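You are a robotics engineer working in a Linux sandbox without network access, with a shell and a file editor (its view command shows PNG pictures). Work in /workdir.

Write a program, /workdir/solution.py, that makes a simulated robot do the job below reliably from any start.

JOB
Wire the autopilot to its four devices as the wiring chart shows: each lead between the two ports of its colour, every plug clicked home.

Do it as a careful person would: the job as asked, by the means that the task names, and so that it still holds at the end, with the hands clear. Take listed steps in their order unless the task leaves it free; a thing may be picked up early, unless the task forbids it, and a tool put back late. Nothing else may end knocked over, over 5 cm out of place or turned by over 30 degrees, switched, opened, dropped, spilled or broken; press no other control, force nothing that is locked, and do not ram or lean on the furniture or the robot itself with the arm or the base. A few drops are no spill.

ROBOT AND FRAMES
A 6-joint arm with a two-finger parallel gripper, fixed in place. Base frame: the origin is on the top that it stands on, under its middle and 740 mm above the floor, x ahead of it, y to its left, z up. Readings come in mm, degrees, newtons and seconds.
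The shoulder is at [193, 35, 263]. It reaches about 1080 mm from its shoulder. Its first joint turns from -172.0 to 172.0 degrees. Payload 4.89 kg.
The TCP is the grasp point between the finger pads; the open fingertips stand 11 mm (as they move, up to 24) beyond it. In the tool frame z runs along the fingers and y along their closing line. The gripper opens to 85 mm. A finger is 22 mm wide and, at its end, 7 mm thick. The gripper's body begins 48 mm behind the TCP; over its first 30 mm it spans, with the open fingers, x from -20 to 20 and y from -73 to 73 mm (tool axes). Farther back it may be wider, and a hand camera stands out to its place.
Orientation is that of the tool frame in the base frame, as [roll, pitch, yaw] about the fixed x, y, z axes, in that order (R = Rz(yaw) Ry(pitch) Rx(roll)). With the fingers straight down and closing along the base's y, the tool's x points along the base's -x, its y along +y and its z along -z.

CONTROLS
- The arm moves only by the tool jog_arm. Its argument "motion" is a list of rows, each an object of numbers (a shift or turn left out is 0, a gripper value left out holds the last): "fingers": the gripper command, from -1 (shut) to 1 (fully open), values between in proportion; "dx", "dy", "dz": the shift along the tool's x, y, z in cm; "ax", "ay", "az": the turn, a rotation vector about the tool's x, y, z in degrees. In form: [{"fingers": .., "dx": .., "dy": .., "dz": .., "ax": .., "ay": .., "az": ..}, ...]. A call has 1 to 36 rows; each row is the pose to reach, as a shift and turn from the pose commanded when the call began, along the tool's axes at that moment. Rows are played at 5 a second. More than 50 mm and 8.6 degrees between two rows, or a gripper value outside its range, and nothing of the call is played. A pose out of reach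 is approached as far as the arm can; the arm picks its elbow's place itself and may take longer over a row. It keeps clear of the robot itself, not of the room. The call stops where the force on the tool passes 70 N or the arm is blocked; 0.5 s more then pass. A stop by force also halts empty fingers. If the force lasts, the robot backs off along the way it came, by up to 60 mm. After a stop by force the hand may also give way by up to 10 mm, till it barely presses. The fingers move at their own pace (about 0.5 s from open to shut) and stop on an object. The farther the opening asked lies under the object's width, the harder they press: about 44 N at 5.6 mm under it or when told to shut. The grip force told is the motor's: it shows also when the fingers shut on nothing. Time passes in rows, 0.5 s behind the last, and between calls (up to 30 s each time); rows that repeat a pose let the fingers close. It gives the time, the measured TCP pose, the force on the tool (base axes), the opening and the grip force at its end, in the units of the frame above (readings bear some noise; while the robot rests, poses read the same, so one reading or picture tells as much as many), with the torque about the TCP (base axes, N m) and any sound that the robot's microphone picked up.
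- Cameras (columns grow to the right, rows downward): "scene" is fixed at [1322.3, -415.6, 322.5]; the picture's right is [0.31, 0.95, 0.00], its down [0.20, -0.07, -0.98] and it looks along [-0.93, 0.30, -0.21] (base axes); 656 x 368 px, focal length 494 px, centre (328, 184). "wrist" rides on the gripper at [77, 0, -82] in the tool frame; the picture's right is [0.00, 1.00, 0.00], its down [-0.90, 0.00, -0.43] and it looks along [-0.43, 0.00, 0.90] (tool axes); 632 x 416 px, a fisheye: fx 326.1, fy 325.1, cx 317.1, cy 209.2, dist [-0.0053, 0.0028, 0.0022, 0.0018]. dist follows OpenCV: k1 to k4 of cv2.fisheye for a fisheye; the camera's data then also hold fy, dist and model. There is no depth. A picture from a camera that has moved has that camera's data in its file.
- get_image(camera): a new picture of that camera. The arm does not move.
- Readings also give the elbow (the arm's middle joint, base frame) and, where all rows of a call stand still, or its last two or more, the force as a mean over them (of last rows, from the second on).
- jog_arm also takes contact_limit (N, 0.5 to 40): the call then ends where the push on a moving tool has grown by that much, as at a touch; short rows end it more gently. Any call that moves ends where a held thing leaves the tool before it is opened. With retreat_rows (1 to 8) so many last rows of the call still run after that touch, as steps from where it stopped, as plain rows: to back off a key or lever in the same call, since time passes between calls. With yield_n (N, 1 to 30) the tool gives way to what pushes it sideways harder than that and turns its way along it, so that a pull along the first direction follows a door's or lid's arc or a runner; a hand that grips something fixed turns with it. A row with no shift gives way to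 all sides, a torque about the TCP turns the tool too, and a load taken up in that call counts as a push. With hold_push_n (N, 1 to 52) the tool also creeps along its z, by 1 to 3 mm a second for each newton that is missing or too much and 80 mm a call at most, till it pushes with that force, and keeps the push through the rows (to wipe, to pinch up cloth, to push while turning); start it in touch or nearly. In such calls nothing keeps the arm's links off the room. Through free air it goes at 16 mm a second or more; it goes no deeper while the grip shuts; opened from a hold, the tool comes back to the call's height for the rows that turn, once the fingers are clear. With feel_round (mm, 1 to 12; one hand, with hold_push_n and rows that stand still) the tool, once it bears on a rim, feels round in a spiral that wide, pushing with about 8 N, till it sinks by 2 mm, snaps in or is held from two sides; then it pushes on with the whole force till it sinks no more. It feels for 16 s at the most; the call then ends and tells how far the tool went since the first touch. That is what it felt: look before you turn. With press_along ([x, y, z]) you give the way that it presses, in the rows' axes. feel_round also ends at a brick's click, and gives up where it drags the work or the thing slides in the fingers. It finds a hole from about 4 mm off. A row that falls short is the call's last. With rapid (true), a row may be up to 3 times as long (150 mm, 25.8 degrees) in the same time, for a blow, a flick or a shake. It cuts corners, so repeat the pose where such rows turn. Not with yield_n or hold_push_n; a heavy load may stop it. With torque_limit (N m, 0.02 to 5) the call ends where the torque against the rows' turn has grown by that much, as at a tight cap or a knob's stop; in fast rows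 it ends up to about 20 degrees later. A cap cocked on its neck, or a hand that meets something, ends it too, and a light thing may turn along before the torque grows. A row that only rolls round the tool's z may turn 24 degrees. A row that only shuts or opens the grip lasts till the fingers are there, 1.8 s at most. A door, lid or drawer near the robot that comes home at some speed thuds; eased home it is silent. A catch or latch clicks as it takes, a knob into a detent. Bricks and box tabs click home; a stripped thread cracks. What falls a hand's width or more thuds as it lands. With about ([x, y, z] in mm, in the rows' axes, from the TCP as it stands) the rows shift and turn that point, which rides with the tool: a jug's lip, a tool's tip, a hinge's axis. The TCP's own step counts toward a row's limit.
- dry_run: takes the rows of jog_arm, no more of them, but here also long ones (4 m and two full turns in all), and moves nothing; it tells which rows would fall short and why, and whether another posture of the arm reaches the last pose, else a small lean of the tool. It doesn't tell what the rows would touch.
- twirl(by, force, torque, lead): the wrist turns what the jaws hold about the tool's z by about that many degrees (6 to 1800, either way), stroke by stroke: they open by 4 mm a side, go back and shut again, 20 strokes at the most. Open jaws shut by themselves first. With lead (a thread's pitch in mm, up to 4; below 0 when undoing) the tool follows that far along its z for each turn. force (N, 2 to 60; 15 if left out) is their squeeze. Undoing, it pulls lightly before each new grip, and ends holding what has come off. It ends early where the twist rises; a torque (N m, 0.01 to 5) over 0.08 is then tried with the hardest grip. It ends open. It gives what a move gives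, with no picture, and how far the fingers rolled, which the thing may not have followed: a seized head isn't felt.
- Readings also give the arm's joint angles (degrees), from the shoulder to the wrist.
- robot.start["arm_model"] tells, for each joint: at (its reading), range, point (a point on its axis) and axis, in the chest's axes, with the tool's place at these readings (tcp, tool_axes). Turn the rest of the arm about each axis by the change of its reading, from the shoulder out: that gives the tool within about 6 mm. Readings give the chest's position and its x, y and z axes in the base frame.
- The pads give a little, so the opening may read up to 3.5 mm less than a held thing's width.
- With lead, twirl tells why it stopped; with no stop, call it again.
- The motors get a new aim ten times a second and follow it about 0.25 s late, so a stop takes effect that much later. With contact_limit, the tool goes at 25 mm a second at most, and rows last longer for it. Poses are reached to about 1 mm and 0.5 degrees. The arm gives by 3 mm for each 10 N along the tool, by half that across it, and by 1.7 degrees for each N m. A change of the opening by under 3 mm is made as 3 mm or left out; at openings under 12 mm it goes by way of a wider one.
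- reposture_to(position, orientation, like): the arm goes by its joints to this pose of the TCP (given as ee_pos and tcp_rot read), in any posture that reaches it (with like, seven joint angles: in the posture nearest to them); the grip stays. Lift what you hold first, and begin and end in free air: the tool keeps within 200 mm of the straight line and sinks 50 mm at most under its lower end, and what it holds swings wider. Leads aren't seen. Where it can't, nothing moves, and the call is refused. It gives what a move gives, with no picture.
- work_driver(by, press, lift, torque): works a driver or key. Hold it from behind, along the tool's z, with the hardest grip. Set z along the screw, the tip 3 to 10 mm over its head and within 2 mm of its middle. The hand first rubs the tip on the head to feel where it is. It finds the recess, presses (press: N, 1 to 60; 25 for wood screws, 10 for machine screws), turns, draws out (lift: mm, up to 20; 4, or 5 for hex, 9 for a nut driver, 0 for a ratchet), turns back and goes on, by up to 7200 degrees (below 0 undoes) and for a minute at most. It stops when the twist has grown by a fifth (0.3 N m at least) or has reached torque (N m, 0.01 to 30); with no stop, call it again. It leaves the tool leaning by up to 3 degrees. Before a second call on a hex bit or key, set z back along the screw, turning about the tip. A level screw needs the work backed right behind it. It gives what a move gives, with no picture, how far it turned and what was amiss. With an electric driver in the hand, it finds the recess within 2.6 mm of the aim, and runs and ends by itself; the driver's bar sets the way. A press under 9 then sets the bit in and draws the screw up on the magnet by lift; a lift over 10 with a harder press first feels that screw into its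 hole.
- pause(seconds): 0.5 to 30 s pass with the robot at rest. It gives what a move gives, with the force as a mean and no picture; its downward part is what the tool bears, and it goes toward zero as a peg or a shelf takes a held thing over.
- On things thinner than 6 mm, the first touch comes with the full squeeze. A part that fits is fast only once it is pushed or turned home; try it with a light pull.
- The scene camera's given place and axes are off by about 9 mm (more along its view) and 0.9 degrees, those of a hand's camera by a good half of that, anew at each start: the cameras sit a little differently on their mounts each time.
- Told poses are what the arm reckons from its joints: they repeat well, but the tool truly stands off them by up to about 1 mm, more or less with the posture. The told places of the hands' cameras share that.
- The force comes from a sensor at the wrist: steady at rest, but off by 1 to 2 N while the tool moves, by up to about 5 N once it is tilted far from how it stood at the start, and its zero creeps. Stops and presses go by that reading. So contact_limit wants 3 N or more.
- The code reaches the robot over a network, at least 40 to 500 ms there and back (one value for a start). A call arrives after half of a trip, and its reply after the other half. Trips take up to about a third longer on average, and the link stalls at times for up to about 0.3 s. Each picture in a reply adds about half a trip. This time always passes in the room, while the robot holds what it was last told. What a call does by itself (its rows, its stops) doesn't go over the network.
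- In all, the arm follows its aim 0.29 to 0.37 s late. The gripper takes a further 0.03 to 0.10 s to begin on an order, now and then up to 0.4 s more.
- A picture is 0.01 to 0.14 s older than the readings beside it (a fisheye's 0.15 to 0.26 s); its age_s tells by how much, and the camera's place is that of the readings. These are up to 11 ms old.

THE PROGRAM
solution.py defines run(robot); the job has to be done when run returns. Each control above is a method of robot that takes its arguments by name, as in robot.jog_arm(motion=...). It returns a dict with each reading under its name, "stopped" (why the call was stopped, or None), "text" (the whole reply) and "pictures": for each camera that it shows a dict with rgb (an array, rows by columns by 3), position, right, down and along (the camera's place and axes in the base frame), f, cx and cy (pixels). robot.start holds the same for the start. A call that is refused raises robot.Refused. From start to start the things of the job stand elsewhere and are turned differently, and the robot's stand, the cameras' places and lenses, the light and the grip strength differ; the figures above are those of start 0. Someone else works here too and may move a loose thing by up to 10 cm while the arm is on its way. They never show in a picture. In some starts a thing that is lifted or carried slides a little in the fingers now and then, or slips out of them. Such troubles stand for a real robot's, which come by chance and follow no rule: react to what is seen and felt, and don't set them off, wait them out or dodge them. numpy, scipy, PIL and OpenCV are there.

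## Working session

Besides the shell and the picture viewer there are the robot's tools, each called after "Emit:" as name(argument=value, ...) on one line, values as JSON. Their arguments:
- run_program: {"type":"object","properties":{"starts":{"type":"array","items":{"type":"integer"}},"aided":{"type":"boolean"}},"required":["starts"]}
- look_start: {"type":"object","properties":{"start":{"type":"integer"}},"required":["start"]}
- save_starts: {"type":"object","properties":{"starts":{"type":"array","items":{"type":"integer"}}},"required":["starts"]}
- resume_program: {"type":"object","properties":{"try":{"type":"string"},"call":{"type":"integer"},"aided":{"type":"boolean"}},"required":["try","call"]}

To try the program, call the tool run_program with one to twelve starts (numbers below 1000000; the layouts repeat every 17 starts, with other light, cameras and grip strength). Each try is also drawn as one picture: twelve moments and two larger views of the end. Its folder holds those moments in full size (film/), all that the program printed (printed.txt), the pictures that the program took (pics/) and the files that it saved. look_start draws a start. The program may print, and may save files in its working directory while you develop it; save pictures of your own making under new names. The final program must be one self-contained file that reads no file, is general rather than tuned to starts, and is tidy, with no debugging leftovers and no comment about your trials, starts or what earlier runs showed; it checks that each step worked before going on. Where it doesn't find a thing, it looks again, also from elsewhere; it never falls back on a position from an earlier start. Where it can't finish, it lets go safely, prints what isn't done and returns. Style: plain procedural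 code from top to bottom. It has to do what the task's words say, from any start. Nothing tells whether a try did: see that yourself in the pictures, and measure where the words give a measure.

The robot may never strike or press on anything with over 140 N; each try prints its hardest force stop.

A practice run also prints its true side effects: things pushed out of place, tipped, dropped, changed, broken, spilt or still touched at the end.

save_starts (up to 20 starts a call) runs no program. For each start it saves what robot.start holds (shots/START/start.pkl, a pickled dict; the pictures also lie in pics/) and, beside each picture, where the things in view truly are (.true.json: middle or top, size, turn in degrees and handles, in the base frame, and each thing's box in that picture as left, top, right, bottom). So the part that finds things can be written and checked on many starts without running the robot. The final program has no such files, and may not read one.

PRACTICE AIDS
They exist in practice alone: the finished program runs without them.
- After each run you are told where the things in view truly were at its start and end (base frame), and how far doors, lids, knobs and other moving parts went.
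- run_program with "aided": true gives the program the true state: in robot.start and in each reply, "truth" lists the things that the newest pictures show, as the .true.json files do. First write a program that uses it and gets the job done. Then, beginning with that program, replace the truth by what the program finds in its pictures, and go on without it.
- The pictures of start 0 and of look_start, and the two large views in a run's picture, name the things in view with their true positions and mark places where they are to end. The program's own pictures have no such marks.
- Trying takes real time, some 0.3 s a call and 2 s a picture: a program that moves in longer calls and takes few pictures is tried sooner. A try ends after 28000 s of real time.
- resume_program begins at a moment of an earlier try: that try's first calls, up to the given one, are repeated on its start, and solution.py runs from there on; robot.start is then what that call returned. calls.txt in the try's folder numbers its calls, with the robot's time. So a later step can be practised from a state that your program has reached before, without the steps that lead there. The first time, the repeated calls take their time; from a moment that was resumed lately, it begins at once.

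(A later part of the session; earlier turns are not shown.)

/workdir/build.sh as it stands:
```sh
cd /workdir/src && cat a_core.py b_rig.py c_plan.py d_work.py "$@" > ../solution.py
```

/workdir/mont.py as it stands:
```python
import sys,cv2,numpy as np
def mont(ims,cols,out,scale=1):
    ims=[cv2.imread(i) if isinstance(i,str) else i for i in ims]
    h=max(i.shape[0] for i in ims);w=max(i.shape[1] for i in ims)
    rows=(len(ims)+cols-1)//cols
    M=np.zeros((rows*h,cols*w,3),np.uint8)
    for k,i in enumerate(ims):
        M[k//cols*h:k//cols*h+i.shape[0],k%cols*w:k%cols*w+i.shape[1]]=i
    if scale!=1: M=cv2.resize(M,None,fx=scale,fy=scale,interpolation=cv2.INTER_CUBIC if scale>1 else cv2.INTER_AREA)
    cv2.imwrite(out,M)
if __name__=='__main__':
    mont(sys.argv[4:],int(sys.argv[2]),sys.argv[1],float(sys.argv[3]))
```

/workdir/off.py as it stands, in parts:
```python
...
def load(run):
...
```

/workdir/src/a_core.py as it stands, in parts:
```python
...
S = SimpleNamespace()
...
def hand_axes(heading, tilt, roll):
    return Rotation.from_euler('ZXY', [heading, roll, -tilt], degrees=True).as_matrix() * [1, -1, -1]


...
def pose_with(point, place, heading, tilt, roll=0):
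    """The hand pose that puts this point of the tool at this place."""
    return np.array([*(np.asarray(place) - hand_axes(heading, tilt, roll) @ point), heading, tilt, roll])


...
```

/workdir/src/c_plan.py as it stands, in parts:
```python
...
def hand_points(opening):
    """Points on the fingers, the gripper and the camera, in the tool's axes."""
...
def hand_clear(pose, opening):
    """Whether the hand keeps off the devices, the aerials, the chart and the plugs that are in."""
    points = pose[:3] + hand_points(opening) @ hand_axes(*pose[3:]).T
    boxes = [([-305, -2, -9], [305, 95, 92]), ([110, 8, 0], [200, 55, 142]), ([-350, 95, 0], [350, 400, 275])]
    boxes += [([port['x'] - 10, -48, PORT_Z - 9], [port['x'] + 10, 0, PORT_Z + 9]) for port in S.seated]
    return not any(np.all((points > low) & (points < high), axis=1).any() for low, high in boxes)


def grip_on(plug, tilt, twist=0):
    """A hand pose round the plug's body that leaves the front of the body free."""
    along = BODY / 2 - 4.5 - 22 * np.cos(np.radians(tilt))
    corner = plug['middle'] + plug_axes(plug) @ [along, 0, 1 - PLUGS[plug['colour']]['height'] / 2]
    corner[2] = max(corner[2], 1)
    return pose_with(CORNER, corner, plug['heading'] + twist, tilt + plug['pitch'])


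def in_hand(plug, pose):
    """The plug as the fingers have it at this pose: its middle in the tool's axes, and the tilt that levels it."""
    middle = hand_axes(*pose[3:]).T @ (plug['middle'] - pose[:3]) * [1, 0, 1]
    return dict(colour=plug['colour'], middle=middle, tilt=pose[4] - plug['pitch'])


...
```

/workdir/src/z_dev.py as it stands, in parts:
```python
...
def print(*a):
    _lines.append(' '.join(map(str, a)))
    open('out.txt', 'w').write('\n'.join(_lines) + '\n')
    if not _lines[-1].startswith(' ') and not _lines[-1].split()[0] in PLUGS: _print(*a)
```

```bash
cd /workdir; cat src/b_rig.py
```

```text
# ---------------------------------------------------------------- finding the rig

def find_leads():
    """Sweep the bench from high up; gives the middle of the plugs and the way they point."""
    start = aimed()
    move(at_height(start, max(start[2], 380)), opening=85)
    sightings, plugs = [], []
    for azimuth in (-25, -45, -5, -65, 15, -85, 35, -105, 55, -125, 75):
        place = 560 * unit(azimuth) + 460 * UP
        pose = pose_with(CAMERA, place, azimuth + 90, 25)
        if not (reachable(pose) and move(pose, rest=3)):
            continue
        x, y = place[:2].astype(int)
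        table = table_map(look(), (x - 480, x + 480), (y - 480, y + 480))
        seen = [plug for colour in PLUGS for plug in spot_plugs(table, colour)]
        # Only what lies on the table is at the same place in two views; the chart's drawings are not.
        for plug in seen:
            if any(same_plug(plug, other) for other in sightings) and not any(same_plug(plug, other) for other in plugs):
                plugs.append(plug)
        sightings += seen
        if len(plugs) >= 6:
            break
    if len(plugs) < 2:
        return None
    way = sum(unit(plug['heading']) for plug in plugs)
    return np.mean([plug['middle'] for plug in plugs], axis=0), np.degrees(np.arctan2(way[1], way[0]))


def same_plug(one, other):
    return one['colour'] == other['colour'] and np.linalg.norm(one['middle'] - other['middle']) < 22


def spot_rig(view):
    """Match coloured patches to the row of labels; gives the rig's x, y and turn, or None."""
    patches = {}
    for colour in PLUGS:
        mask = cv2.morphologyEx((view['tints'][colour] > 0.35).astype(np.uint8), cv2.MORPH_CLOSE, np.ones((3, 5)))
        _, _, stats, middles = cv2.connectedComponentsWithStats(mask)
        area = stats[:, cv2.CC_STAT_AREA]
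        places = on_level(view, middles[(area > 12) & (area < 1500)], 54)
        patches[colour] = places[:, 0] + 1j * places[:, 1]
    if min(map(len, patches.values())) == 0:
        return None
    best, least = None, 2.5
    for k, left in enumerate(PORTS):
        for right in PORTS[k + 1:]:
            if right['x'] - left['x'] < 200:
                continue
            for a in patches[left['colour']]:
                for b in patches[right['colour']]:
                    along = (b - a) / (right['x'] - left['x'])
                    if abs(abs(along) - 1) > 0.1:
                        continue
                    middle = a - along * left['x']
                    misses = sum(min(1, (np.abs(patches[port['colour']] - middle - along * port['x']).min() / 12) ** 2)
                                 for port in PORTS)
                    if misses < least:
                        best, least = np.array([middle.real, middle.imag, np.degrees(np.angle(along))]), misses
    return best


def label_middle(port):
    return np.array([port['x'], 0, port['label_z']])


def measure_label(view, port):
    """The middle of the port's label on the plane of the faces, or None if it is not seen whole."""
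    cell = 0.25
    corners = [[side * (port['label_width'] / 2 + 3), 0, rise] for side in (-1, 1) for rise in (-8, 8)]
    if not in_picture(view, label_middle(port) + corners):
        return None
    x, z = np.meshgrid(np.arange(-42, 42.1, cell), np.arange(-20, 20.1, cell))
    tint = sample(view, label_middle(port) + np.stack([x, 0 * x, z], -1), port['colour'])
    level = np.percentile(tint, 98)
    if level < 0.45:
        return None
    mask = cv2.morphologyEx((tint > level / 2).astype(np.uint8), cv2.MORPH_CLOSE, np.ones((13, 25)))
    outlines, _ = cv2.findContours(mask, cv2.RETR_EXTERNAL, cv2.CHAIN_APPROX_NONE)
    outline = cv2.convexHull(max(outlines, key=cv2.contourArea))
    moments = cv2.moments(outline)
    width = np.ptp(outline[..., 0]) * cell
    height = moments['m00'] * cell ** 2 / max(width, 1)
    if abs(width / port['label_width'] - 1) > 0.09 or abs(height - LABEL_HEIGHT) > 2.5:
        return None
    return label_middle(port) + [x.min() + moments['m10'] / moments['m00'] * cell, 0,
                                 z.min() + moments['m01'] / moments['m00'] * cell]


def rig_frame(rig):
    return np.array([rig[0], rig[1], 0.]), Rotation.from_euler('z', rig[2], degrees=True).as_matrix()


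def fit_rig(views, rig, mount):
    """Fit the rig's place and the camera's place on its mount to the labels in the views."""
    sightings = []
    for view in views:
        view = placed(view, mount, *rig_frame(rig))
        labels = [(port, measure_label(view, port)) for port in PORTS]
        pairs = [(label_middle(port), project(view, seen)) for port, seen in labels if seen is not None]
        if pairs:
            sightings.append((view, *map(np.array, zip(*pairs))))

    def misses(guess):
        parts = [(project(placed(view, guess[3:], *rig_frame(guess[:3])), points) - pixels).ravel()
                 for view, points, pixels in sightings]
        return np.concatenate([*parts, 0.3 * guess[3:] / [5, 5, 8, 0.6, 0.6, 0.6]])

    fit = least_squares(misses, np.concatenate([rig, mount]), loss='soft_l1', f_scale=0.5)
    count = sum(len(points) for _, points, _ in sightings)
    return fit.x[:3], fit.x[3:], count, np.sqrt(np.mean(fit.fun ** 2))


def use_frame(rig):
    place, axes = S.origin + S.axes @ S.aim[0], S.axes @ S.aim[1]
    S.origin, S.axes = rig_frame(rig)
    S.aim = S.axes.T @ (place - S.origin), S.axes.T @ axes


def find_rig():
    """Find the rig, calibrate the camera on it and change to its frame; tells whether that worked."""
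    leads = find_leads()
    if leads is None:
        return False
    middle, heading = leads
    rig = None
    for turn, back, height in ((0, 150, 280), (-30, 150, 280), (30, 150, 280), (0, 70, 270), (0, 240, 300),
                               (-60, 120, 300), (60, 120, 300)):
        way = wrapped(heading + turn, 120)
        pose = pose_with(CAMERA, [*(middle - back * unit(way))[:2], height], way, 55)
        if reachable(pose) and move(pose, rest=3):
            views = [look()]
            rig = spot_rig(views[0])
            if rig is not None:
                break
    if rig is None:
        return False
    use_frame(rig)
    for x, y, z, heading, tilt in ((0, -190, 190, 90, 65), (-110, -140, 170, 120, 58), (-170, -110, 170, 90, 42),
                                   (-110, -110, 170, 55, 52), (0, -150, 160, 90, 72), (0, -100, 170, 90, 38),
                                   (110, -110, 170, 125, 52), (110, -140, 170, 60, 58), (190, -100, 170, 90, 38)):
        pose = pose_with(CAMERA, [x, y, z], heading, tilt)
        if reachable(pose) and move(pose, rest=3):
            views.append(look())
            rig, S.mount, _, _ = fit_rig(views, rig, S.mount)
            use_frame(rig)
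    rig, S.mount, count, miss = fit_rig(views[1:], rig, S.mount)
    use_frame(rig)
    print(f'rig at {np.round(rig, 1)}, from {count} label sightings that agree to {miss:.2f} px')
    return count >= 16 and miss < 1.5
```

```bash
cd /workdir; cat src/c_plan.py
```

```text
# ---------------------------------------------------------------- choosing a grip

def seated_plug(port):
    return dict(colour=port['colour'], middle=np.array([port['x'], -BODY / 2, PORT_Z]), heading=INTO_RIG, pitch=0)


def hand_points(opening):
    """Points on the fingers, the gripper and the camera, in the tool's axes."""
    half, points = opening / 2, []
    for z, depth, inner, outer in ((24, 11, half, half + 7), (12, 11, half, half + 7), (0, 11, half, half + 8),
                                   (-14, 14, half, half + 14), (-30, 20, half, half + 24), (-48, 20, 0, half + 34),
                                   (-75, 36, 0, 62), (-110, 56, 0, 45), (-160, 48, 0, 48), (-220, 55, 0, 55)):
        points += [(x, side * y, z) for x in np.linspace(-depth, depth, 5)
                   for y in np.linspace(inner, outer, 3) for side in (-1, 1)]
    points += [(x, y, z) for x in (60, 94) for y in (-17, 0, 17) for z in (-65, -99)]
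    return np.array(points, float)


def hand_clear(pose, opening):
    """Whether the hand keeps off the devices, the aerials, the chart and the plugs that are in."""
    points = pose[:3] + hand_points(opening) @ hand_axes(*pose[3:]).T
    boxes = [([-305, -2, -9], [305, 95, 92]), ([110, 8, 0], [200, 55, 142]), ([-350, 95, 0], [350, 400, 275])]
    boxes += [([port['x'] - 10, -48, PORT_Z - 9], [port['x'] + 10, 0, PORT_Z + 9]) for port in S.seated]
    return not any(np.all((points > low) & (points < high), axis=1).any() for low, high in boxes)


def grip_on(plug, tilt, twist=0):
    """A hand pose round the plug's body that leaves the front of the body free."""
    along = BODY / 2 - 4.5 - 22 * np.cos(np.radians(tilt))
    corner = plug['middle'] + plug_axes(plug) @ [along, 0, 1 - PLUGS[plug['colour']]['height'] / 2]
    corner[2] = max(corner[2], 1)
    return pose_with(CORNER, corner, plug['heading'] + twist, tilt + plug['pitch'])


def in_hand(plug, pose):
    """The plug as the fingers have it at this pose: its middle in the tool's axes, and the tilt that levels it."""
    middle = hand_axes(*pose[3:]).T @ (plug['middle'] - pose[:3]) * [1, 0, 1]
    return dict(colour=plug['colour'], middle=middle, tilt=pose[4] - plug['pitch'])


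def hand_for(held, middle):
    """The hand pose that holds the plug level, with its middle here."""
    return pose_with(held['middle'], middle, INTO_RIG, held['tilt'])


def held_plug(held):
    place, axes = measured()
    pose = pose_of(place, axes)
    return dict(colour=held['colour'], middle=place + axes @ held['middle'], heading=pose[3], pitch=pose[4] - held['tilt'])


def cover(table, colours, middle, heading, along, across):
    """How many square mm of these colours lie in a strip on each side of a line."""
    a, b = np.meshgrid(np.arange(*along), np.concatenate([np.arange(*across), -np.arange(*across)]))
    cells = (middle[:2] - table['corner'] + a[..., None] * unit(heading)[:2]
             + b[..., None] * unit(heading + 90)[:2]).astype(np.float32)
    return sum(cv2.remap(table['masks'][colour], cells[..., 0], cells[..., 1], cv2.INTER_LINEAR).sum()
               for colour in colours)


def clutter(table, colour, pose, width, opening):
    """How much cord the fingers would press on or pinch at this pose, besides the thing that they are to take."""
    corner = pose[:3] + hand_axes(*pose[3:]) @ CORNER
    along = (-5, min(24, 4 + 7 / np.tan(np.radians(max(pose[4], 5)))))
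    others = [other for other in PLUGS if other != colour]
    return (cover(table, others, corner, pose[3], along, (0.5, opening / 2 + 8))
            + cover(table, [colour], corner, pose[3], along, (min(width / 2 + 4, opening / 2), opening / 2 + 8)))


def way_clear(pose, opening):
    return all(hand_clear(shifted(pose, rise * UP), opening) for rise in range(0, 80, 10))


def free_grips(plug, port, table):
    """Free grips from which the plug can go straight into the port, the best first: (pose, opening, pose at home)."""
    width, grips = PLUGS[plug['colour']]['width'], []
    for tilt in (35, 28, 42, 20, 50):
        for twist in (0, -15, 15):
            pose = grip_on(plug, tilt, twist)
            home = hand_for(in_hand(plug, pose), seated_plug(port)['middle'])
            for opening in (width + 13, width + 7)[:1 if twist else 2]:
                mess = clutter(table, plug['colour'], pose, width, opening)
                if mess < 14 and hand_clear(home, width + 8) and way_clear(pose, opening):
                    cost = mess + abs(tilt - 35) / 3 + abs(twist) / 2 + 3 * (opening < width + 10)
                    grips.append((cost, pose, opening, home))
    return [grip[1:] for grip in sorted(grips, key=lambda grip: grip[0])]


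def choose_grip(plug, port, table):
    for pose, opening, home in free_grips(plug, port, table):
        if reachable(shifted(pose, 70 * UP), pose, shifted(pose, 60 * UP), shifted(home, [0, -35, 22]),
                     shifted(home, [0, -20, 0]), shifted(home, [0, 14, 0])):
            return pose, opening
    return None


def follow_lead(plug, table):
    """Places on the plug and on along its cord: (mm behind the plug's middle, place, heading toward the tip)."""
    heading = plug['heading']
    line = [(behind, plug['middle'] - behind * unit(heading), heading) for behind in range(-5, 26, 6)]
    others = [colour for colour in PLUGS if colour != plug['colour']]

    def shown(way):
        strip = line[-1][1], way, (-16, -2), (0.5, 2)
        return min(1, (cover(table, [plug['colour']], *strip) + 0.4 * cover(table, others, *strip)) / 56)

    while line[-1][0] < 150:
        heading += max(range(-40, 41, 5), key=lambda turn: shown(heading + turn) - abs(turn) / 300)
        if shown(heading) < 0.25:
            break
        line.append((line[-1][0] + 6, line[-1][1] - 6 * unit(heading), wrapped(heading, 120)))
    return line


def choose_hold(plug, table):
    """A free place to take the lead by, as near to the plug as may be: (pose, opening, mm behind), or None."""
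    line, holds = follow_lead(plug, table), []
    for k, (behind, place, heading) in enumerate(line):
        on_body = behind < 20
        if not on_body and behind < 40:
            continue
        width = PLUGS[plug['colour']]['width'] if on_body else 6
        for tilt in (12, 25, 0, 40):
            pose = pose_with(CORNER, place * [1, 1, 0] + UP, line[max(k - 1, 0)][2], tilt)
            for opening in (width + 12, width + 7):
                mess = clutter(table, plug['colour'], pose, width, opening)
                if mess < 60 and way_clear(pose, opening):
                    holds.append((2 * mess + abs(behind - 13) / 3 + abs(tilt - 12) / 3 + 8 * (opening < width + 10),
                                  pose, opening, behind))
    for _, pose, opening, behind in sorted(holds, key=lambda hold: hold[0])[:40]:
        if reachable(shifted(pose, 70 * UP), pose, shifted(pose, 60 * UP)):
            return pose, opening, behind
    return None


def free_spots(plug, port, table):
    """Places where the plug, pointing at the rig, would lie free to be gripped; the best first."""
    others = [colour for colour in PLUGS if colour != plug['colour']]
    spots = []
    for x in range(-240, 301, 15):
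        for y in range(-190, -64, 15):
            spot = np.array([x, y, PLUGS[plug['colour']]['height'] / 2])
            mess = (cover(table, others, spot, INTO_RIG, (-40, 45), (0.5, 36))
                    + 2 * cover(table, others, spot, INTO_RIG, (-25, 25), (0.5, 24))
                    + 0.3 * cover(table, [plug['colour']], spot, INTO_RIG, (-25, 25), (0.5, 24)))
            mess += sum(300 for other in S.seated if abs(other['x'] - x) < 42 and y > -150)
            mess += sum(4 * max(0, np.hypot(other['x'] - x, y) - 210) for other in S.seated
                        if other['colour'] == plug['colour'])
            detour = np.linalg.norm(spot - plug['middle']) + 0.4 * abs(x - port['x']) + 0.3 * abs(y + 90)
            spots.append((mess + 0.6 * detour, spot))
    return [spot for _, spot in sorted(spots, key=lambda spot: spot[0])]


def burial(plug, port, plugs):
    """How far putting this plug into this port is likely to lay its lead over other loose plugs."""
    mates = [other for other in plugs if other is not plug and other['colour'] == plug['colour']]
    ends = [other['x'] for other in S.seated if other['colour'] == plug['colour']]
    course = [[port['x'], 0], [port['x'], -125]]
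    if ends:
        depth = -235 + 0.35 * abs(ends[0] - port['x'])
        course += [[0.7 * port['x'] + 0.3 * ends[0], depth], [0.3 * port['x'] + 0.7 * ends[0], depth], [ends[0], -125]]
    elif mates:
        course.append((mates[0]['middle'] - 130 * unit(mates[0]['heading']))[:2])
    points = np.concatenate([np.linspace(a, b, 25) for a, b in zip(course, course[1:])])
    gaps = [np.linalg.norm(points - other['middle'][:2], axis=1).min() for other in plugs if other is not plug]
    return sum(np.clip((42 - gap) / 20, 0, 1) for gap in gaps)


def next_job(table, plugs, tries):
    """The loose plug and the open port to do next: one that lies free, buries no other and leaves no twist."""
    jobs = []
    for plug in plugs:
        ports = [port for port in PORTS if port['colour'] == plug['colour'] and port not in S.seated]
        mates = [other for other in plugs if other is not plug and other['colour'] == plug['colour']]
        for port in ports:
            twisted = (len(ports) == 2 and len(mates) == 1
                       and (plug['middle'][0] < mates[0]['middle'][0]) != (port is ports[0]))
            cost = (burial(plug, port, plugs) + 4 * twisted + 1.5 * (not free_grips(plug, port, table))
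                    + 0.7 * tries[port['x']] + 0.2 * (len(ports) == 1) - 0.5 * plug['score'])
            jobs.append((cost, plug, port))
    return min(jobs, key=lambda job: job[0])[1:] if jobs else None
```

```bash
cd /workdir; cat src/d_work.py; cat src/z_dev.py; cat src/x_key.py
```

```text
# ---------------------------------------------------------------- looking about

def travel(pose, height=130, **options):
    """Go to a pose over everything that lies before the rig."""
    way = [at_height(end, max(end[2], height)) for end in (aimed(), pose)]
    return move(*way, pose, **options)


def look_from(poses, height=130):
    """A view from the first of these poses that the hand can take, or None."""
    for pose in poses:
        if hand_clear(pose, 85) and reachable(pose) and travel(pose, height, rest=3, opening=85):
            return look()
    return None


def overview(x, y):
    """Look at the table before the rig from above; gives the table map and the loose plugs in it."""
    view = look_from(pose_with(CAMERA, [x * share, y, 320], INTO_RIG, 30) for share in (1, 0.5, 0)) or look()
    table = table_map(view, (-560, 560), (-420, 30))
    taken = [on_level(view, project(view, seated_plug(port)['middle'][None]), 7)[0] for port in S.seated]
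    plugs = []
    for colour in PLUGS:
        if any(port['colour'] == colour and port not in S.seated for port in PORTS):
            plugs += [plug for plug in spot_plugs(table, colour) if plug['middle'][1] < 0
                      and all(np.linalg.norm(plug['middle'] - place) > 18 for place in taken)][:2]
    return table, plugs


def examine(plug):
    """Look at a plug from close by and from two sides; gives its pose and the table map round it, or None."""
    views = []
    for aside in (60, -60, 0, 100, -100):
        place = (plug['middle'] + aside * unit(plug['heading'] + 90) - 10 * unit(plug['heading']))[:2]
        leans = (np.clip(plug['heading'], 60, 120), 22), (INTO_RIG, 35), (120, 40)
        view = look_from((pose_with(CAMERA, [*place, 195], *lean) for lean in leans), height=80)
        views += [view] if view else []
        if len(views) == 2:
            break
    if not views:
        return None
    x, y = plug['middle'][:2].astype(int)
    maps = [table_map(view, (x - 190, x + 190), (y - 190, y + 190), z=5) for view in views]
    near = [other for table in maps for other in spot_plugs(table, plug['colour'])
            if np.linalg.norm(other['middle'] - plug['middle']) < 20]
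    if not near:
        return None
    flat = max(near, key=lambda other: other['score'])
    plug = fit_plug(flat, views, [6, 6, 6, 15, 10])
    print('   seen', plug['middle'].round(1), np.round([plug['heading'], plug['pitch'], plug['misfit']], 2).tolist(), len(views))
    if abs(plug['pitch']) < 3 and plug['middle'][2] < flat['middle'][2] + 2.5:
        plug = fit_plug(flat, views, [6, 6, 1e-3, 15, 1e-3])
    masks = {colour: np.max([table['masks'][colour] for table in maps], axis=0) for colour in PLUGS}
    return plug, dict(maps[0], masks=masks)


def inspect_ports():
    """Look at every port from close by; gives for each, by its place, the plug that is in it, home or not."""
    found = {}
    for ports in (PORTS[:2], PORTS[2:6], PORTS[6:]):
        x = np.mean([port['x'] for port in ports])
        view = look_from(pose_with(CAMERA, [x + shift, y, 200], INTO_RIG, tilt)
                         for shift, y, tilt in ((0, -55, 35), (20, -70, 42), (50, -90, 45)))
        for port in ports if view else []:
            plug = fit_plug(seated_plug(port), [view], [8, 1, 0.3, 3, 1])
            print('   port', port['x'], (plug['middle'] - seated_plug(port)['middle']).round(1), round(plug['misfit'], 2))
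            if plug['misfit'] < 0.15 and plug['middle'][1] < -BODY / 2 + 4:
                found[port['x']] = plug
    return found


# ---------------------------------------------------------------- handling one plug

def check_held(held, view):
    """The held plug with its place in the fingers as the view shows it, or None if it is not there."""
    expected = held_plug(held)
    seen = fit_plug(expected, [view], [8, 1, 1e-3, 2, 1e-3])
    slide = (seen['middle'] - expected['middle']) @ plug_axes(expected)
    print('   held', slide[:2].round(2), np.round([seen['heading'] - expected['heading'], seen['misfit'], seen['swell']], 2))
    if seen['misfit'] > 0.12:
        return None
    place, axes = measured()
    return dict(held, middle=axes.T @ (seen['middle'] - place))


def come_down(plug, pose, opening):
    """Bring the open fingers down to this pose, unless the plug has been moved meanwhile."""
    travel(shifted(pose, 55 * UP), height=80, opening=opening, rest=3)
    again = fit_plug(plug, [look()], [4, 4, 1e-3, 6, 1e-3])
    print('   again', (again['middle'] - plug['middle']).round(1), round(again['misfit'], 2), pose.round(), opening)
    if again['misfit'] > 0.3 or np.linalg.norm(again['middle'] - plug['middle']) > 3.5:
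        return False
    if move(shifted(pose, 16 * UP), step=8, contact_limit=6):
        move(pose, step=2.5, contact_limit=6)
    print('   down', (aimed() - pose).round(1), force().round(1))
    return aimed()[2] < pose[2] + 3


def let_go(opening):
    set_fingers(opening)
    move(shifted(aimed(), 60 * UP - 12 * unit(aimed()[3])), step=15)


def pick_up(plug, pose, opening):
    """Grip the plug; gives how it is held, or None."""
    held = None
    if come_down(plug, pose, opening):
        width = set_fingers(0)
        print('   width', width, S.reply['gripper_force'])
        if abs(width - PLUGS[plug['colour']]['width']) < 1.5:
            held = check_held(in_hand(plug, pose_of(*measured())), look())
    if held is None:
        let_go(opening)
    return held


def draw_out(plug):
    """Raise what is gripped a little and, if the plug lies close to the rig, draw it out from under things."""
    tip = plug['middle'] + (BODY / 2 + PLUGS[plug['colour']]['tip']) * unit(plug['heading'])
    overhang = 60 if any(abs(port['x'] - tip[0]) < 30 for port in S.seated) else 12
    back = max(0, tip[1] + overhang, plug['middle'][1] + 30)
    start = aimed()
    return move(shifted(start, [0, 0, 2]), shifted(start, [0, -back, 6]), step=6, rest=0, contact_limit=7)


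def lay_down(spots, behind, tilt):
    """Lay the plug that hangs or is held this far before the fingers on the first reachable spot."""
    drop = 0 if behind < 20 else behind + 25
    top = max(aimed()[2], drop + 70)
    for spot in spots[:25]:
        for lean in (tilt,) if behind < 20 else (20, 35):
            end = pose_with(CORNER, spot * [1, 1, 0] + [0, -behind, 3 + 0.05 * drop], INTO_RIG, lean)
            touch = shifted(end, [0, 0.8 * drop, drop + 5])
            way = [at_height(pose, top) for pose in (aimed(), touch)] + [touch, end]
            if way_clear(end, 30) and hand_clear(touch, 30) and reachable(*way):
                print('   lay', spot, behind)
                return move(*way, step=6, contact_limit=7)
    return False


def pull_free(plug, port, near, table):
    """Take a plug that cannot be gripped for its port, by its body or its cord, to a free spot."""
    hold = choose_hold(plug, near)
    if hold is None:
        print('   no hold')
        return
    pose, opening, behind = hold
    if come_down(plug, pose, opening):
        width = set_fingers(0)
        print('   cord', behind, width)
        if width > 1 and not (draw_out(plug) and lay_down(free_spots(plug, port, table), behind, pose[4])):
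            print('   tow stopped', S.reply['stopped'], force().round(1))
            lower()
    let_go(opening)


def lower():
    """Bring what is held down to the table, clear of the rig."""
    here = aimed()
    here[1] = min(here[1], -100)
    move(here, at_height(here, 32), step=5, contact_limit=7)


def tip_over(plug, spots, roll):
    """Set the gripped plug down rolled by so much, for it to fall on its next face."""
    place, axes = measured()
    middle = axes.T @ (plug['middle'] - place) * [1, 0, 1]
    tilt = aimed()[4]
    for spot in spots[:25]:
        upright, rolled = (pose_with(middle, [*spot[:2], 20], INTO_RIG, tilt, angle) for angle in (0, roll))
        away = shifted(rolled, -35 * hand_axes(*rolled[3:])[:, 2] + 10 * UP)
        way = [at_height(aimed(), 90), at_height(upright, 90), shifted(rolled, 30 * UP), rolled]
        if hand_clear(rolled, 26) and hand_clear(away, 26) and reachable(*way, away):
            move(*way, step=6, contact_limit=7)
            set_fingers(S.reply['grip_width'] + 7)
            move(away, at_height(upright, 90), step=8)
            return True
    return False


def short_of_home(held):
    return -BODY / 2 - held_plug(held)['middle'][1]


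def push_home(held):
    """Push the plug straight ahead, harder only while its tip is in the port; tells whether it clicked."""
    idle = force()
    for limit in (20, 26, 30):
        binding = (force() - idle) * [1, 0, 1]
        start = shifted(aimed(), 0.18 * binding * (np.linalg.norm(binding) > 1.5))
        move(shifted(start, [0, 1, 0]), shifted(start, [0, short_of_home(held) + 12, 0]),
             step=1.2, rest=0, contact_limit=limit)
        print('   push', limit, 'snap' in S.reply['text'], round(short_of_home(held), 1), (force() - idle).round(1))
        if 'snap' in S.reply['text']:
            return True
        if not 1 < short_of_home(held) < 7.2:
            break
    return False


def plug_in(held, port):
    """Carry the gripped plug to the port and push it home; tells whether it clicked."""
    tip = PLUGS[held['colour']]['tip']
    gate = seated_plug(port)['middle'] - [0, tip + 4, 0]
    before = hand_for(held, gate)
    over = shifted(before, [0, -14, 24])
    if not (draw_out(held_plug(held))
            and move(at_height(aimed(), over[2]), over, step=8, rest=0, contact_limit=9)
            and move(before, step=5, rest=2, contact_limit=9)):
        print('   carry stopped', S.reply['stopped'], force().round(1))
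        return False
    for aside, rise in ((0, 0), (0, 1), (0, -1.3), (0.8, 0), (-0.8, 0)):
        held = check_held(held, look()) if S.reply['grip_width'] > 8 else None
        if held is None or np.linalg.norm(held['middle'] - held['gripped']) > 3:
            break
        move(hand_for(held, gate + [aside, 0, rise]), step=3)
        if push_home(held):
            return True
        move(shifted(aimed(), [0, short_of_home(held) - tip - 6, 0]), step=3, rest=2)
    move(shifted(aimed(), [0, -20, 0]), step=5, contact_limit=9)
    return False


def wire(plug, port, table):
    """One try at putting this loose plug into this port; tells whether it clicked."""
    seen = examine(plug)
    if seen is None:
        print('   not seen')
        return False
    plug, near = seen
    grip = choose_grip(plug, port, near)
    if grip is None:
        print('   no grip')
        pull_free(plug, port, near, table)
        return False
    held = pick_up(plug, *grip)
    if held is None:
        return False
    clicked = plug_in(dict(held, gripped=held['middle']), port)
    if not clicked and S.reply['grip_width'] > 8:
        lay_down(free_spots(plug, port, table), 7, held['tilt']) or lower()
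    let_go(PLUGS[port['colour']]['width'] + 9)
    return clicked


# ---------------------------------------------------------------- the job

def run(robot):
    S.robot, S.reply, S.seated = robot, robot.start, []
    S.origin, S.axes, S.mount = np.zeros(3), np.eye(3), np.zeros(6)
    S.aim, S.readings = measured(), 1
    if not find_rig():
        print('Nothing is wired: the rig was not found.')
        return
    tries = {port['x']: 0 for port in PORTS}
    for _ in range(16):
        table, plugs = overview(0, -200)
        job = next_job(table, plugs, tries)
        if job is None:
            break
        plug, port = job
        print(port['colour'], port['device'])
        if wire(plug, port, table):
            S.seated.append(port)
        else:
            tries[port['x']] += 1
    inspect_ports()
    print('DONE', len(S.seated), S.reply['clock'], list(tries.values()))


# ---- development wrapper
import pickle as _pk
class _Proxy:
    def __init__(s, robot):
        s._r = robot; s.start = robot.start; s.Refused = robot.Refused; s.log = [('start', {}, robot.start, None)]
    def __getattr__(s, name):
        f = getattr(s._r, name)
        def g(**k):
            r = f(**k)
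            q = dict(r)
            if q.get('pictures'):
                q['pictures'] = {n: {a: b for a, b in c.items() if a != 'rgb'} | {'png': cv2.imencode('.png', c['rgb'])[1]} for n, c in q['pictures'].items()}
            import sys
            st = []; fr = sys._getframe(1)
            while fr and fr.f_code.co_name != 'run': st.append(fr.f_code.co_name); fr = fr.f_back
            s.log.append((name, k, q, dict(origin=getattr(S, 'origin', None), axes=getattr(S, 'axes', None), mount=getattr(S, 'mount', None), stack=st[::-1])))
            return r
        return g
_run = run
def run(robot):
    p = _Proxy(robot)
    try:
        _run(p)
    finally:
        _pk.dump(p.log[1:], open('log.pkl', 'wb'))
_print = print
_lines = []
def print(*a):
    _lines.append(' '.join(map(str, a)))
    open('out.txt', 'w').write('\n'.join(_lines) + '\n')
    if not _lines[-1].startswith(' ') and not _lines[-1].split()[0] in PLUGS: _print(*a)
def run(robot):
    S.robot, S.reply, S.seated = robot, robot.start, []
    S.origin, S.axes, S.mount = np.zeros(3), np.eye(3), np.zeros(6)
    S.aim, S.readings = measured(), 1
    find_rig()
    for colour, port, x in (('yellow', PORTS[2], -80), ('blue', PORTS[3], -170)):
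        near = np.array([x+60, -100, 0])
        for k in range(3):
            table, plugs = overview(0, -200)
            plug = min([p for p in plugs if p['colour']==colour], key=lambda p: np.linalg.norm(p['middle']-near))
            print(colour, k)
            if k == 2:
                print('wired', wire(plug, port, table)); S.seated.append(port); break
            plug, m = examine(plug)
            pose = grip_on(plug, 10)
            come_down(plug, pose, 30); print('   w', set_fingers(0)); look()
            draw_out(plug)
            plug = dict(plug, middle=plug['middle'] + aimed()[:3] - pose[:3])
            near = np.array([x, -110, 0])
            print('   tip', tip_over(plug, [near, near+[20,0,0], near+[40,0,0]], -66 if k == 0 else -55))
```

View /workdir/start0/pics/000_scene.png

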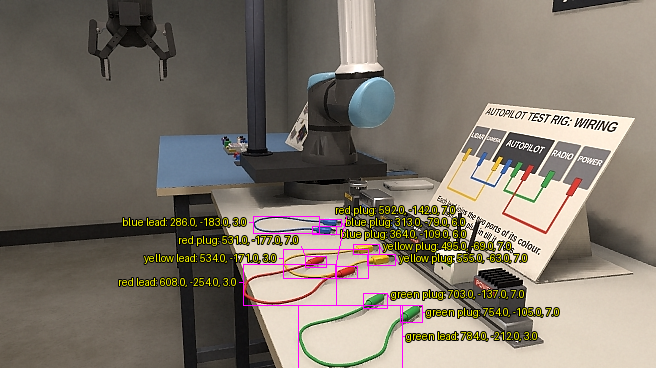

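```bash
cd /workdir; ls; ls runs runs/017 runs/017/* | head -60; cat off.py; cat v2.py v3.py; cat runs/017/*/out.txt | head -60
```

```text
build.sh
explore1.py
explore2.py
explore3.py
explore4.py
explore5.py
explore6.py
explore7.py
harness.py
lib.py
mont.py
off.py
pics
runs
shots
solution.py
src
start0
t1.py
t10.py
t11.py
t12.py
t13.py
t14.py
t2.py
t3.py
t4.py
t5.py
t6.py
t7.py
t8.py
t9.py
tmp
v1.py
v2.py
v3.py
v4.py
runs:
002_start1
003_start0
004_start0
005_start0
006_start0
007_start0
007_start1
007_start2
007_start3
007_start4
007_start5
007_start6
007_start7
007_start8
008_start10
008_start11
008_start12
008_start13
008_start14
008_start15
008_start16
008_start9
009_start0
010_start0
011_start0
012_start11
012_start2
013_start0
013_start11
014_start11
015_start0
015_start2
015_start5
015_start6
015_start8
015_start9
016_start0
016_start2
016_start5
016_start6
016_start8
016_start9
017_start11
import pickle, glob, numpy as np, cv2, os, sys
from mont import mont
np.set_printoptions(precision=2,suppress=True,linewidth=200)
for f in ('a_core','b_rig','c_plan','d_work'):
    if os.path.exists(f'/workdir/src/{f}.py'): exec(open(f'/workdir/src/{f}.py').read())
def load(run):
    L=pickle.load(open(f'/workdir/runs/{run}/log.pkl','rb')); V=[]; last=None
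    for i,(name,k,r,m) in enumerate(L):
        if name=='get_image':
            c=r['pictures'][k['camera']]; c['rgb']=cv2.imdecode(c['png'],1)
            if k['camera']=='wrist':
                v=placed(dict(told=c),m['mount'],m['origin'],m['axes']); v.update(truth=r.get('truth'),meta=m,i=i,reply=last); V.append(v)
        elif 'ee_pos' in r: last=r
    return L,V
def tinted(v):
    if 'tints' not in v: v['tints']=tints(v['told']['rgb'])
    return v
def bgr(v): return v['told']['rgb'][...,::-1].copy()
def true_plugs(v):
    m=v['meta']; out=[]
    for t in v['truth'] or []:
        if 'plug' in t['name']:
            c=t['name'].split()[0]; yaw=np.degrees(np.arctan2(m['axes'][1,0],m['axes'][0,0])); h=t['yaw']+90-yaw
            out.append(dict(colour=c,heading=h,middle=m['axes'].T@(np.array(t['centre'])-m['origin'])+unit(h)*(10-PLUGS[c]['tip'])/2,tilt=t.get('tilt')))
    return out
from off import *
# in-hand pictures: run first last
L,V=load(sys.argv[1]); H=[v for v in V if v['meta']['stack'][0] in('pick_up','plug_in') or 'pick_up' in v['meta']['stack'] or 'plug_in' in v['meta']['stack']]
ims=[]
for k,v in list(enumerate(H))[int(sys.argv[2]):int(sys.argv[3])]:
    im=cv2.resize(bgr(v)[160:380,237:397],None,fx=2.2,fy=2.2,interpolation=cv2.INTER_CUBIC); cv2.putText(im,f"{k} call{v['i']} w{v['reply']['grip_width']}",(5,20),0,.6,(255,0,255),2); ims.append(im)
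mont(ims,5,'tmp/a.png')
from off import *
# overviews of a run: run first last
L,V=load(sys.argv[1]); ov=[v for v in V if 'overview' in v['meta']['stack']]
names=[l for l in open(f'runs/{sys.argv[1]}/out.txt').read().split('\n') if l.split(' ')[0] in PLUGS]+['end']*9
ims=[]
for k,v in list(enumerate(ov))[int(sys.argv[2]):int(sys.argv[3])]:
    im=cv2.resize(bgr(v)[20:290,50:580],None,fx=1.15,fy=1.15); cv2.putText(im,f"{k} call{v['i']} {names[k]}",(5,300),0,.6,(255,0,255),2); ims.append(im)
mont(ims,3,'tmp/a.png')ls: cannot access 'runs/017': No such file or directory
ls: cannot access 'runs/017/*': No such file or directory
cat: 'runs/017/*/out.txt': No such file or directory
```

```bash
cd /workdir; cat runs/017_start11/out.txt; cat > tmp/d1.py <<'E'
import sys; sys.path.insert(0,'/workdir')
from off import *
L,V=load('017_start11')
for i,(n,k,r,m) in enumerate(L):
    if n=='dry_run' and 'tip_over' in m['stack']: print(i,r['text'][:400])
S.seated=[]
for roll in (-66,66,-55,55):
  for tilt in (0,10,25,35):
    pl=dict(colour='yellow',middle=np.array([-80,-110,6.5]),heading=90,pitch=0)
    pose=grip_on(pl,tilt); mid=in_hand(pl,pose)['middle']
    for z in (20,30,40):
        r=pose_with(mid,[-80,-110,z],90,tilt,roll)
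        pts=r[:3]+hand_points(26)@hand_axes(*r[3:]).T
        print(roll,tilt,z,hand_clear(r,26),pts[:,2].min().round(),pts[:,1].max().round())
E
python tmp/d1.py
```

```text
rig at [540.5 -24.6   0. ], from 46 label sightings that agree to 0.28 px
yellow 0
   seen [ -22.  -130.1    7.4] [62.95, 1.74, 0.0] 2
   again [-1. -2. -0.] 0.03 [ -24. -134.   27.   63.   10.    0.] 30
   down [-0.  -0.1 -0.1  0.  -0.  -0. ] [ 0.2 -0.   0.7]
   w 16.0
   tip False
yellow 1
   seen [ -75.6 -103.     7.2] [63.18, 1.44, 0.0] 2
   again [-0.9 -2.1 -0. ] 0.03 [ -78. -107.   27.   63.   10.    0.] 30
   down [-0. -0. -0.  0. -0.  0.] [0.3 0.2 0. ]
   w 16.0
   tip False
yellow 2
   seen [ -75.1 -103.4    7.6] [62.82, 1.33, 0.0] 2
   again [-0.1 -0.3 -0. ] 0.0 [ -81. -114.   27.   63.   35.    0.] 29
   down [-0.  -0.1 -0.   0.   0.  -0. ] [ 1.3 -0.7  1.1]
   width 16.0 33.6
   held [-0.23 -0.64] [0.22 0.03 0.64]
   held [ 0.04 -0.2 ] [0.2  0.02 0.63]
   push 20 True -0.1 [-0.4 -2.5 -1.3]
wired True
blue 0
   seen [-172.1 -111.5    7. ] [55.96, 1.61, 0.0] 2
   again [-1.  -1.4 -0. ] 0.02 [-175. -115.   27.   56.   10.    0.] 30
   down [-0.  -0.  -0.1  0.   0.   0. ] [0.  0.1 0.5]
   w 16.0
   tip False
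blue 1
   seen [-171.9 -110.8    6.8] [57.51, 1.91, 0.0] 2
   again [-1.  -1.5 -0. ] 0.02 [-174. -115.   27.   57.   10.    0.] 30
   down [ 0.1 -0.  -0.  -0.  -0.   0. ] [ 0.3 -0.1  0.3]
   w 16.0
   tip False
blue 2
   seen [-169.8 -112.6    6.6] [55.01, 1.43, 0.0] 2
   again [-0.3 -0.  -0. ] 0.0 [-177. -123.   27.   55.   35.    0.] 29
   down [-0.1 -0.   0.1 -0.  -0.   0. ] [ 0.8 -0.6  1.2]
   width 16.0 34.4
   held [ 0.05 -0.9 ] [0.08 0.03 0.44]
   held [-0.3  -0.02] [-0.19  0.02  0.37]
   push 20 True -0.3 [ 1.6 -1.9 -0.9]
wired True
56 would fall short: row 4, 5, 6 (row 4: the arm would meet the robot's body; short by 10.0 mm and 18.0 degrees; no clear posture reaches the last pose from here; it does with the tool turned by [3.0, 10.0, 10.0] degrees about the base axes)
57 would fall short: row 4, 5, 6 (row 4: the arm would meet the robot's body; short by 9.0 mm and 16.0 degrees; no clear posture reaches the last pose from here; it does with the tool turned by [3.0, 10.0, 10.0] degrees about the base axes)
58 would fall short: row 4, 5, 6 (row 4: the arm would meet the robot's body; short by 7.0 mm and 11.0 degrees; no clear posture reaches the last pose from here; it does with the tool turned by [3.0, 10.0, 10.0] degrees about the base axes)
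75 would fall short: row 3, 4, 5 (row 3: the arm would meet the robot's body; short by 5.0 mm and 8.0 degrees; no clear posture reaches the last pose from here; it does with the tool turned by [5.0, 10.0, 10.0] degrees about the base axes)
76 would fall short: row 3, 4, 5 (row 3: the arm would meet the robot's body; short by 3.0 mm and 5.0 degrees; no clear posture reaches the last pose from here; it does with the tool turned by [-2.0, 15.0, 2.0] degrees about the base axes)
77 would fall short: row 4, 5 (row 4: the arm would meet the robot's body; short by 30.0 mm and 1.0 degrees; no clear posture reaches the last pose from here; it does with the tool turned by [-2.0, 15.0, 2.0] degrees about the base axes)
118 would fall short: row 3, 4, 5, 6 (row 3: the arm would meet the robot's body; short by 6.0 mm and 10.0 degrees; no clear posture reaches the last pose from here; it does with the tool turned by [-5.0, 30.0, 2.0] degrees about the base axes)
119 would fall short: row 3, 4, 5, 6 (row 3: the arm would meet the robot's body; short by 3.0 mm and 6.0 degrees; no clear posture reaches the last pose from here; it does with the tool turned by [6.0, 0.0, 14.0] degrees about the base axes)
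120 would fall short: row 4, 5, 6 (row 4: the arm would meet the robot's body; short by 19.0 mm and 35.0 degrees; no clear posture reaches the last pose from here; it does with the tool turned by [-2.0, 15.0, 1.0] degrees about the base axes)
137 would fall short: row 3, 4, 5 (row 3: the arm would meet the robot's body; short by 19.0 mm and 32.0 degrees; no clear posture reaches the last pose from here; it does with the tool turned by [-2.0, 15.0, 1.0] degrees about the base axes)
138 would fall short: row 3, 4, 5 (row 3: the arm would meet the robot's body; short by 17.0 mm and 29.0 degrees; no clear posture reaches the last pose from here; it does with the tool turned by [-2.0, 15.0, 1.0] degrees about the base axes)
139 would fall short: row 3, 4, 5 (row 3: the arm would meet the robot's body; short by 14.0 mm and 24.0 degrees; no clear posture reaches the last pose from here; it does with the tool turned by [9.0, 0.0, 12.0] degrees about the base axes)
-66 0 20 True -1.0 -16.0
-66 0 30 True 9.0 -16.0
-66 0 40 True 19.0 -16.0
-66 10 20 True -1.0 -33.0
-66 10 30 True 9.0 -33.0
-66 10 40 True 19.0 -33.0
-66 25 20 True -7.0 -62.0
-66 25 30 True 3.0 -62.0
-66 25 40 True 13.0 -62.0
-66 35 20 True -12.0 -83.0
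-66 35 30 True -2.0 -83.0
-66 35 40 True 8.0 -83.0
66 0 20 True -1.0 -17.0
66 0 30 True 9.0 -17.0
66 0 40 True 19.0 -17.0
66 10 20 True -1.0 -33.0
66 10 30 True 9.0 -33.0
66 10 40 True 19.0 -33.0
66 25 20 True -7.0 -62.0
66 25 30 True 3.0 -62.0
66 25 40 True 13.0 -62.0
66 35 20 True -12.0 -83.0
66 35 30 True -2.0 -83.0
66 35 40 True 8.0 -83.0
-55 0 20 True 0.0 -16.0
-55 0 30 True 10.0 -16.0
-55 0 40 True 20.0 -16.0
-55 10 20 True 0.0 -33.0
-55 10 30 True 10.0 -33.0
-55 10 40 True 20.0 -33.0
-55 25 20 True 0.0 -62.0
-55 25 30 True 10.0 -62.0
-55 25 40 True 20.0 -62.0
-55 35 20 True 0.0 -83.0
-55 35 30 True 10.0 -83.0
-55 35 40 True 20.0 -83.0
55 0 20 True 0.0 -16.0
55 0 30 True 10.0 -16.0
55 0 40 True 20.0 -16.0
55 10 20 True 0.0 -33.0
55 10 30 True 10.0 -33.0
55 10 40 True 20.0 -33.0
55 25 20 True 0.0 -62.0
55 25 30 True 10.0 -62.0
55 25 40 True 20.0 -62.0
55 35 20 True 0.0 -83.0
55 35 30 True 10.0 -83.0
55 35 40 True 20.0 -83.0
```

```bash
cd /workdir; python - <<'E'
s=open('src/x_key.py').read()
s=s.replace("-66 if k == 0 else -55","66 if k == 0 else 55")
open('src/x_key.py','w').write(s)
E
sh build.sh x_key.py z_dev.py
```

```text
(no output)
```

Emit:
run_program(starts=[11])

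```text
start 11: the program ran to its end; ended at 300 s after 160 calls; force stops 0; side effects: none; picture: runs/018_start11/film.png
truly, at the start (base frame, mm): yellow lead middle [444.0, -233.0, 3.0]; yellow plug middle [465.0, -126.0, 7.0], turned -27.0 degrees; yellow plug middle [519.0, -153.0, 7.0], turned -27.0 degrees; blue lead middle [285.0, -205.0, 3.0]; blue plug middle [318.0, -103.0, 6.0], turned -34.0 degrees; blue plug middle [368.0, -136.0, 6.0], turned -34.0 degrees; green lead middle [735.0, -202.0, 4.0]; green plug middle [696.0, -98.0, 6.0], turned 8.0 degrees; green plug middle [754.0, -94.0, 7.0], turned 4.0 degrees; red lead middle [633.0, -176.0, 3.0]; red plug middle [591.0, -77.0, 7.0], turned 6.0 degrees; red plug middle [650.0, -70.0, 7.0], turned 7.0 degrees; wiring chart middle [451.0, 173.0, 133.0], turned 1.0 degrees
truly, at the end (base frame, mm): yellow lead middle [440.0, -226.0, 4.0]; yellow plug middle [471.0, -125.0, 7.0], turned -25.0 degrees; yellow plug middle [445.0, -135.0, 7.0], turned 9.0 degrees; blue lead middle [461.0, -161.0, 15.0]; blue plug middle [334.0, -98.0, 6.0], turned 45.0 degrees; blue plug middle [520.0, -40.0, 40.0], turned 0.0 degrees; green lead middle [735.0, -202.0, 4.0]; green plug middle [696.0, -98.0, 6.0], turned 8.0 degrees; green plug middle [754.0, -94.0, 7.0], turned 4.0 degrees; red lead middle [633.0, -176.0, 3.0]; red plug middle [591.0, -77.0, 7.0], turned 6.0 degrees; red plug middle [650.0, -70.0, 7.0], turned 7.0 degrees; wiring chart middle [451.0, 173.0, 133.0], turned 1.0 degrees
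rig at [540.6 -24.5   0. ], from 47 label sightings that agree to 0.28 px
wired False
wired True
```

```bash
cd /workdir; cat runs/018_start11/out.txt; python v2.py 018_start11 0 15
```

```text
rig at [540.6 -24.5   0. ], from 47 label sightings that agree to 0.28 px
yellow 0
   seen [ -21.9 -130.1    7.4] [63.08, 1.49, 0.0] 2
   again [-1.1 -1.7 -0. ] 0.03 [ -24. -134.   27.   63.   10.    0.] 30
   down [-0. -0.  0. -0.  0. -0.] [ 0.3 -0.2  0.4]
   w 16.0
   tip True
yellow 1
   seen [ -74.2 -103.5    7.4] [63.34, 2.17, 0.0] 2
   again [-0.9 -1.8 -0. ] 0.03 [ -76. -108.   27.   63.   10.    0.] 30
   down [-0.1 -0.5 11.6  0.1  0.1 -0.2] [ 0.4 -0.1  1.4]
   w 0.0
   tip True
yellow 2
   seen [ -72.5 -103.8    7.6] [63.6, 1.6, 0.01] 2
   again [-0.2  0.7 -0. ] 0.0 [ -79. -117.   25.   64.   50.    0.] 23
   down [ 0.4 -0.1  3.6 -0.2  0.1  0.2] [ 1.8 -0.9  2.3]
wired False
blue 0
   seen [-171.9 -111.3    6.8] [55.89, 1.69, 0.0] 2
   again [-1.2 -1.6 -0. ] 0.02 [-174. -115.   27.   56.   10.    0.] 30
   down [-0.1  0.   0.  -0.  -0.   0. ] [ 0.1 -0.   0.5]
   w 16.0
   tip True
blue 1
   seen [-183.7 -104.     7. ] [87.05, 1.32, 0.0] 2
   again [-0.1 -1.9 -0. ] 0.02 [-184. -109.   27.   87.   10.    0.] 30
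   down [-0.  0.  0.  0. -0. -0.] [ 0.3 -0.1  0.5]
   w 16.0
   tip True
blue 2
   seen [-180.  -106.9    6.8] [87.34, 1.37, 0.0] 2
   again [-0.1 -0.4 -0. ] 0.0 [-181. -119.   27.   87.   35.    0.] 29
   down [ 0. -0. -0.  0.  0.  0.] [ 0.5 -0.2  0.4]
   width 16.0 33.4
   held [-0.28 -0.97] [-0.01  0.01  0.38]
   held [ 0.12 -0.2 ] [0.21 0.04 0.55]
   push 20 True -0.1 [ 0.9 -2.4 -1.2]
wired True
```

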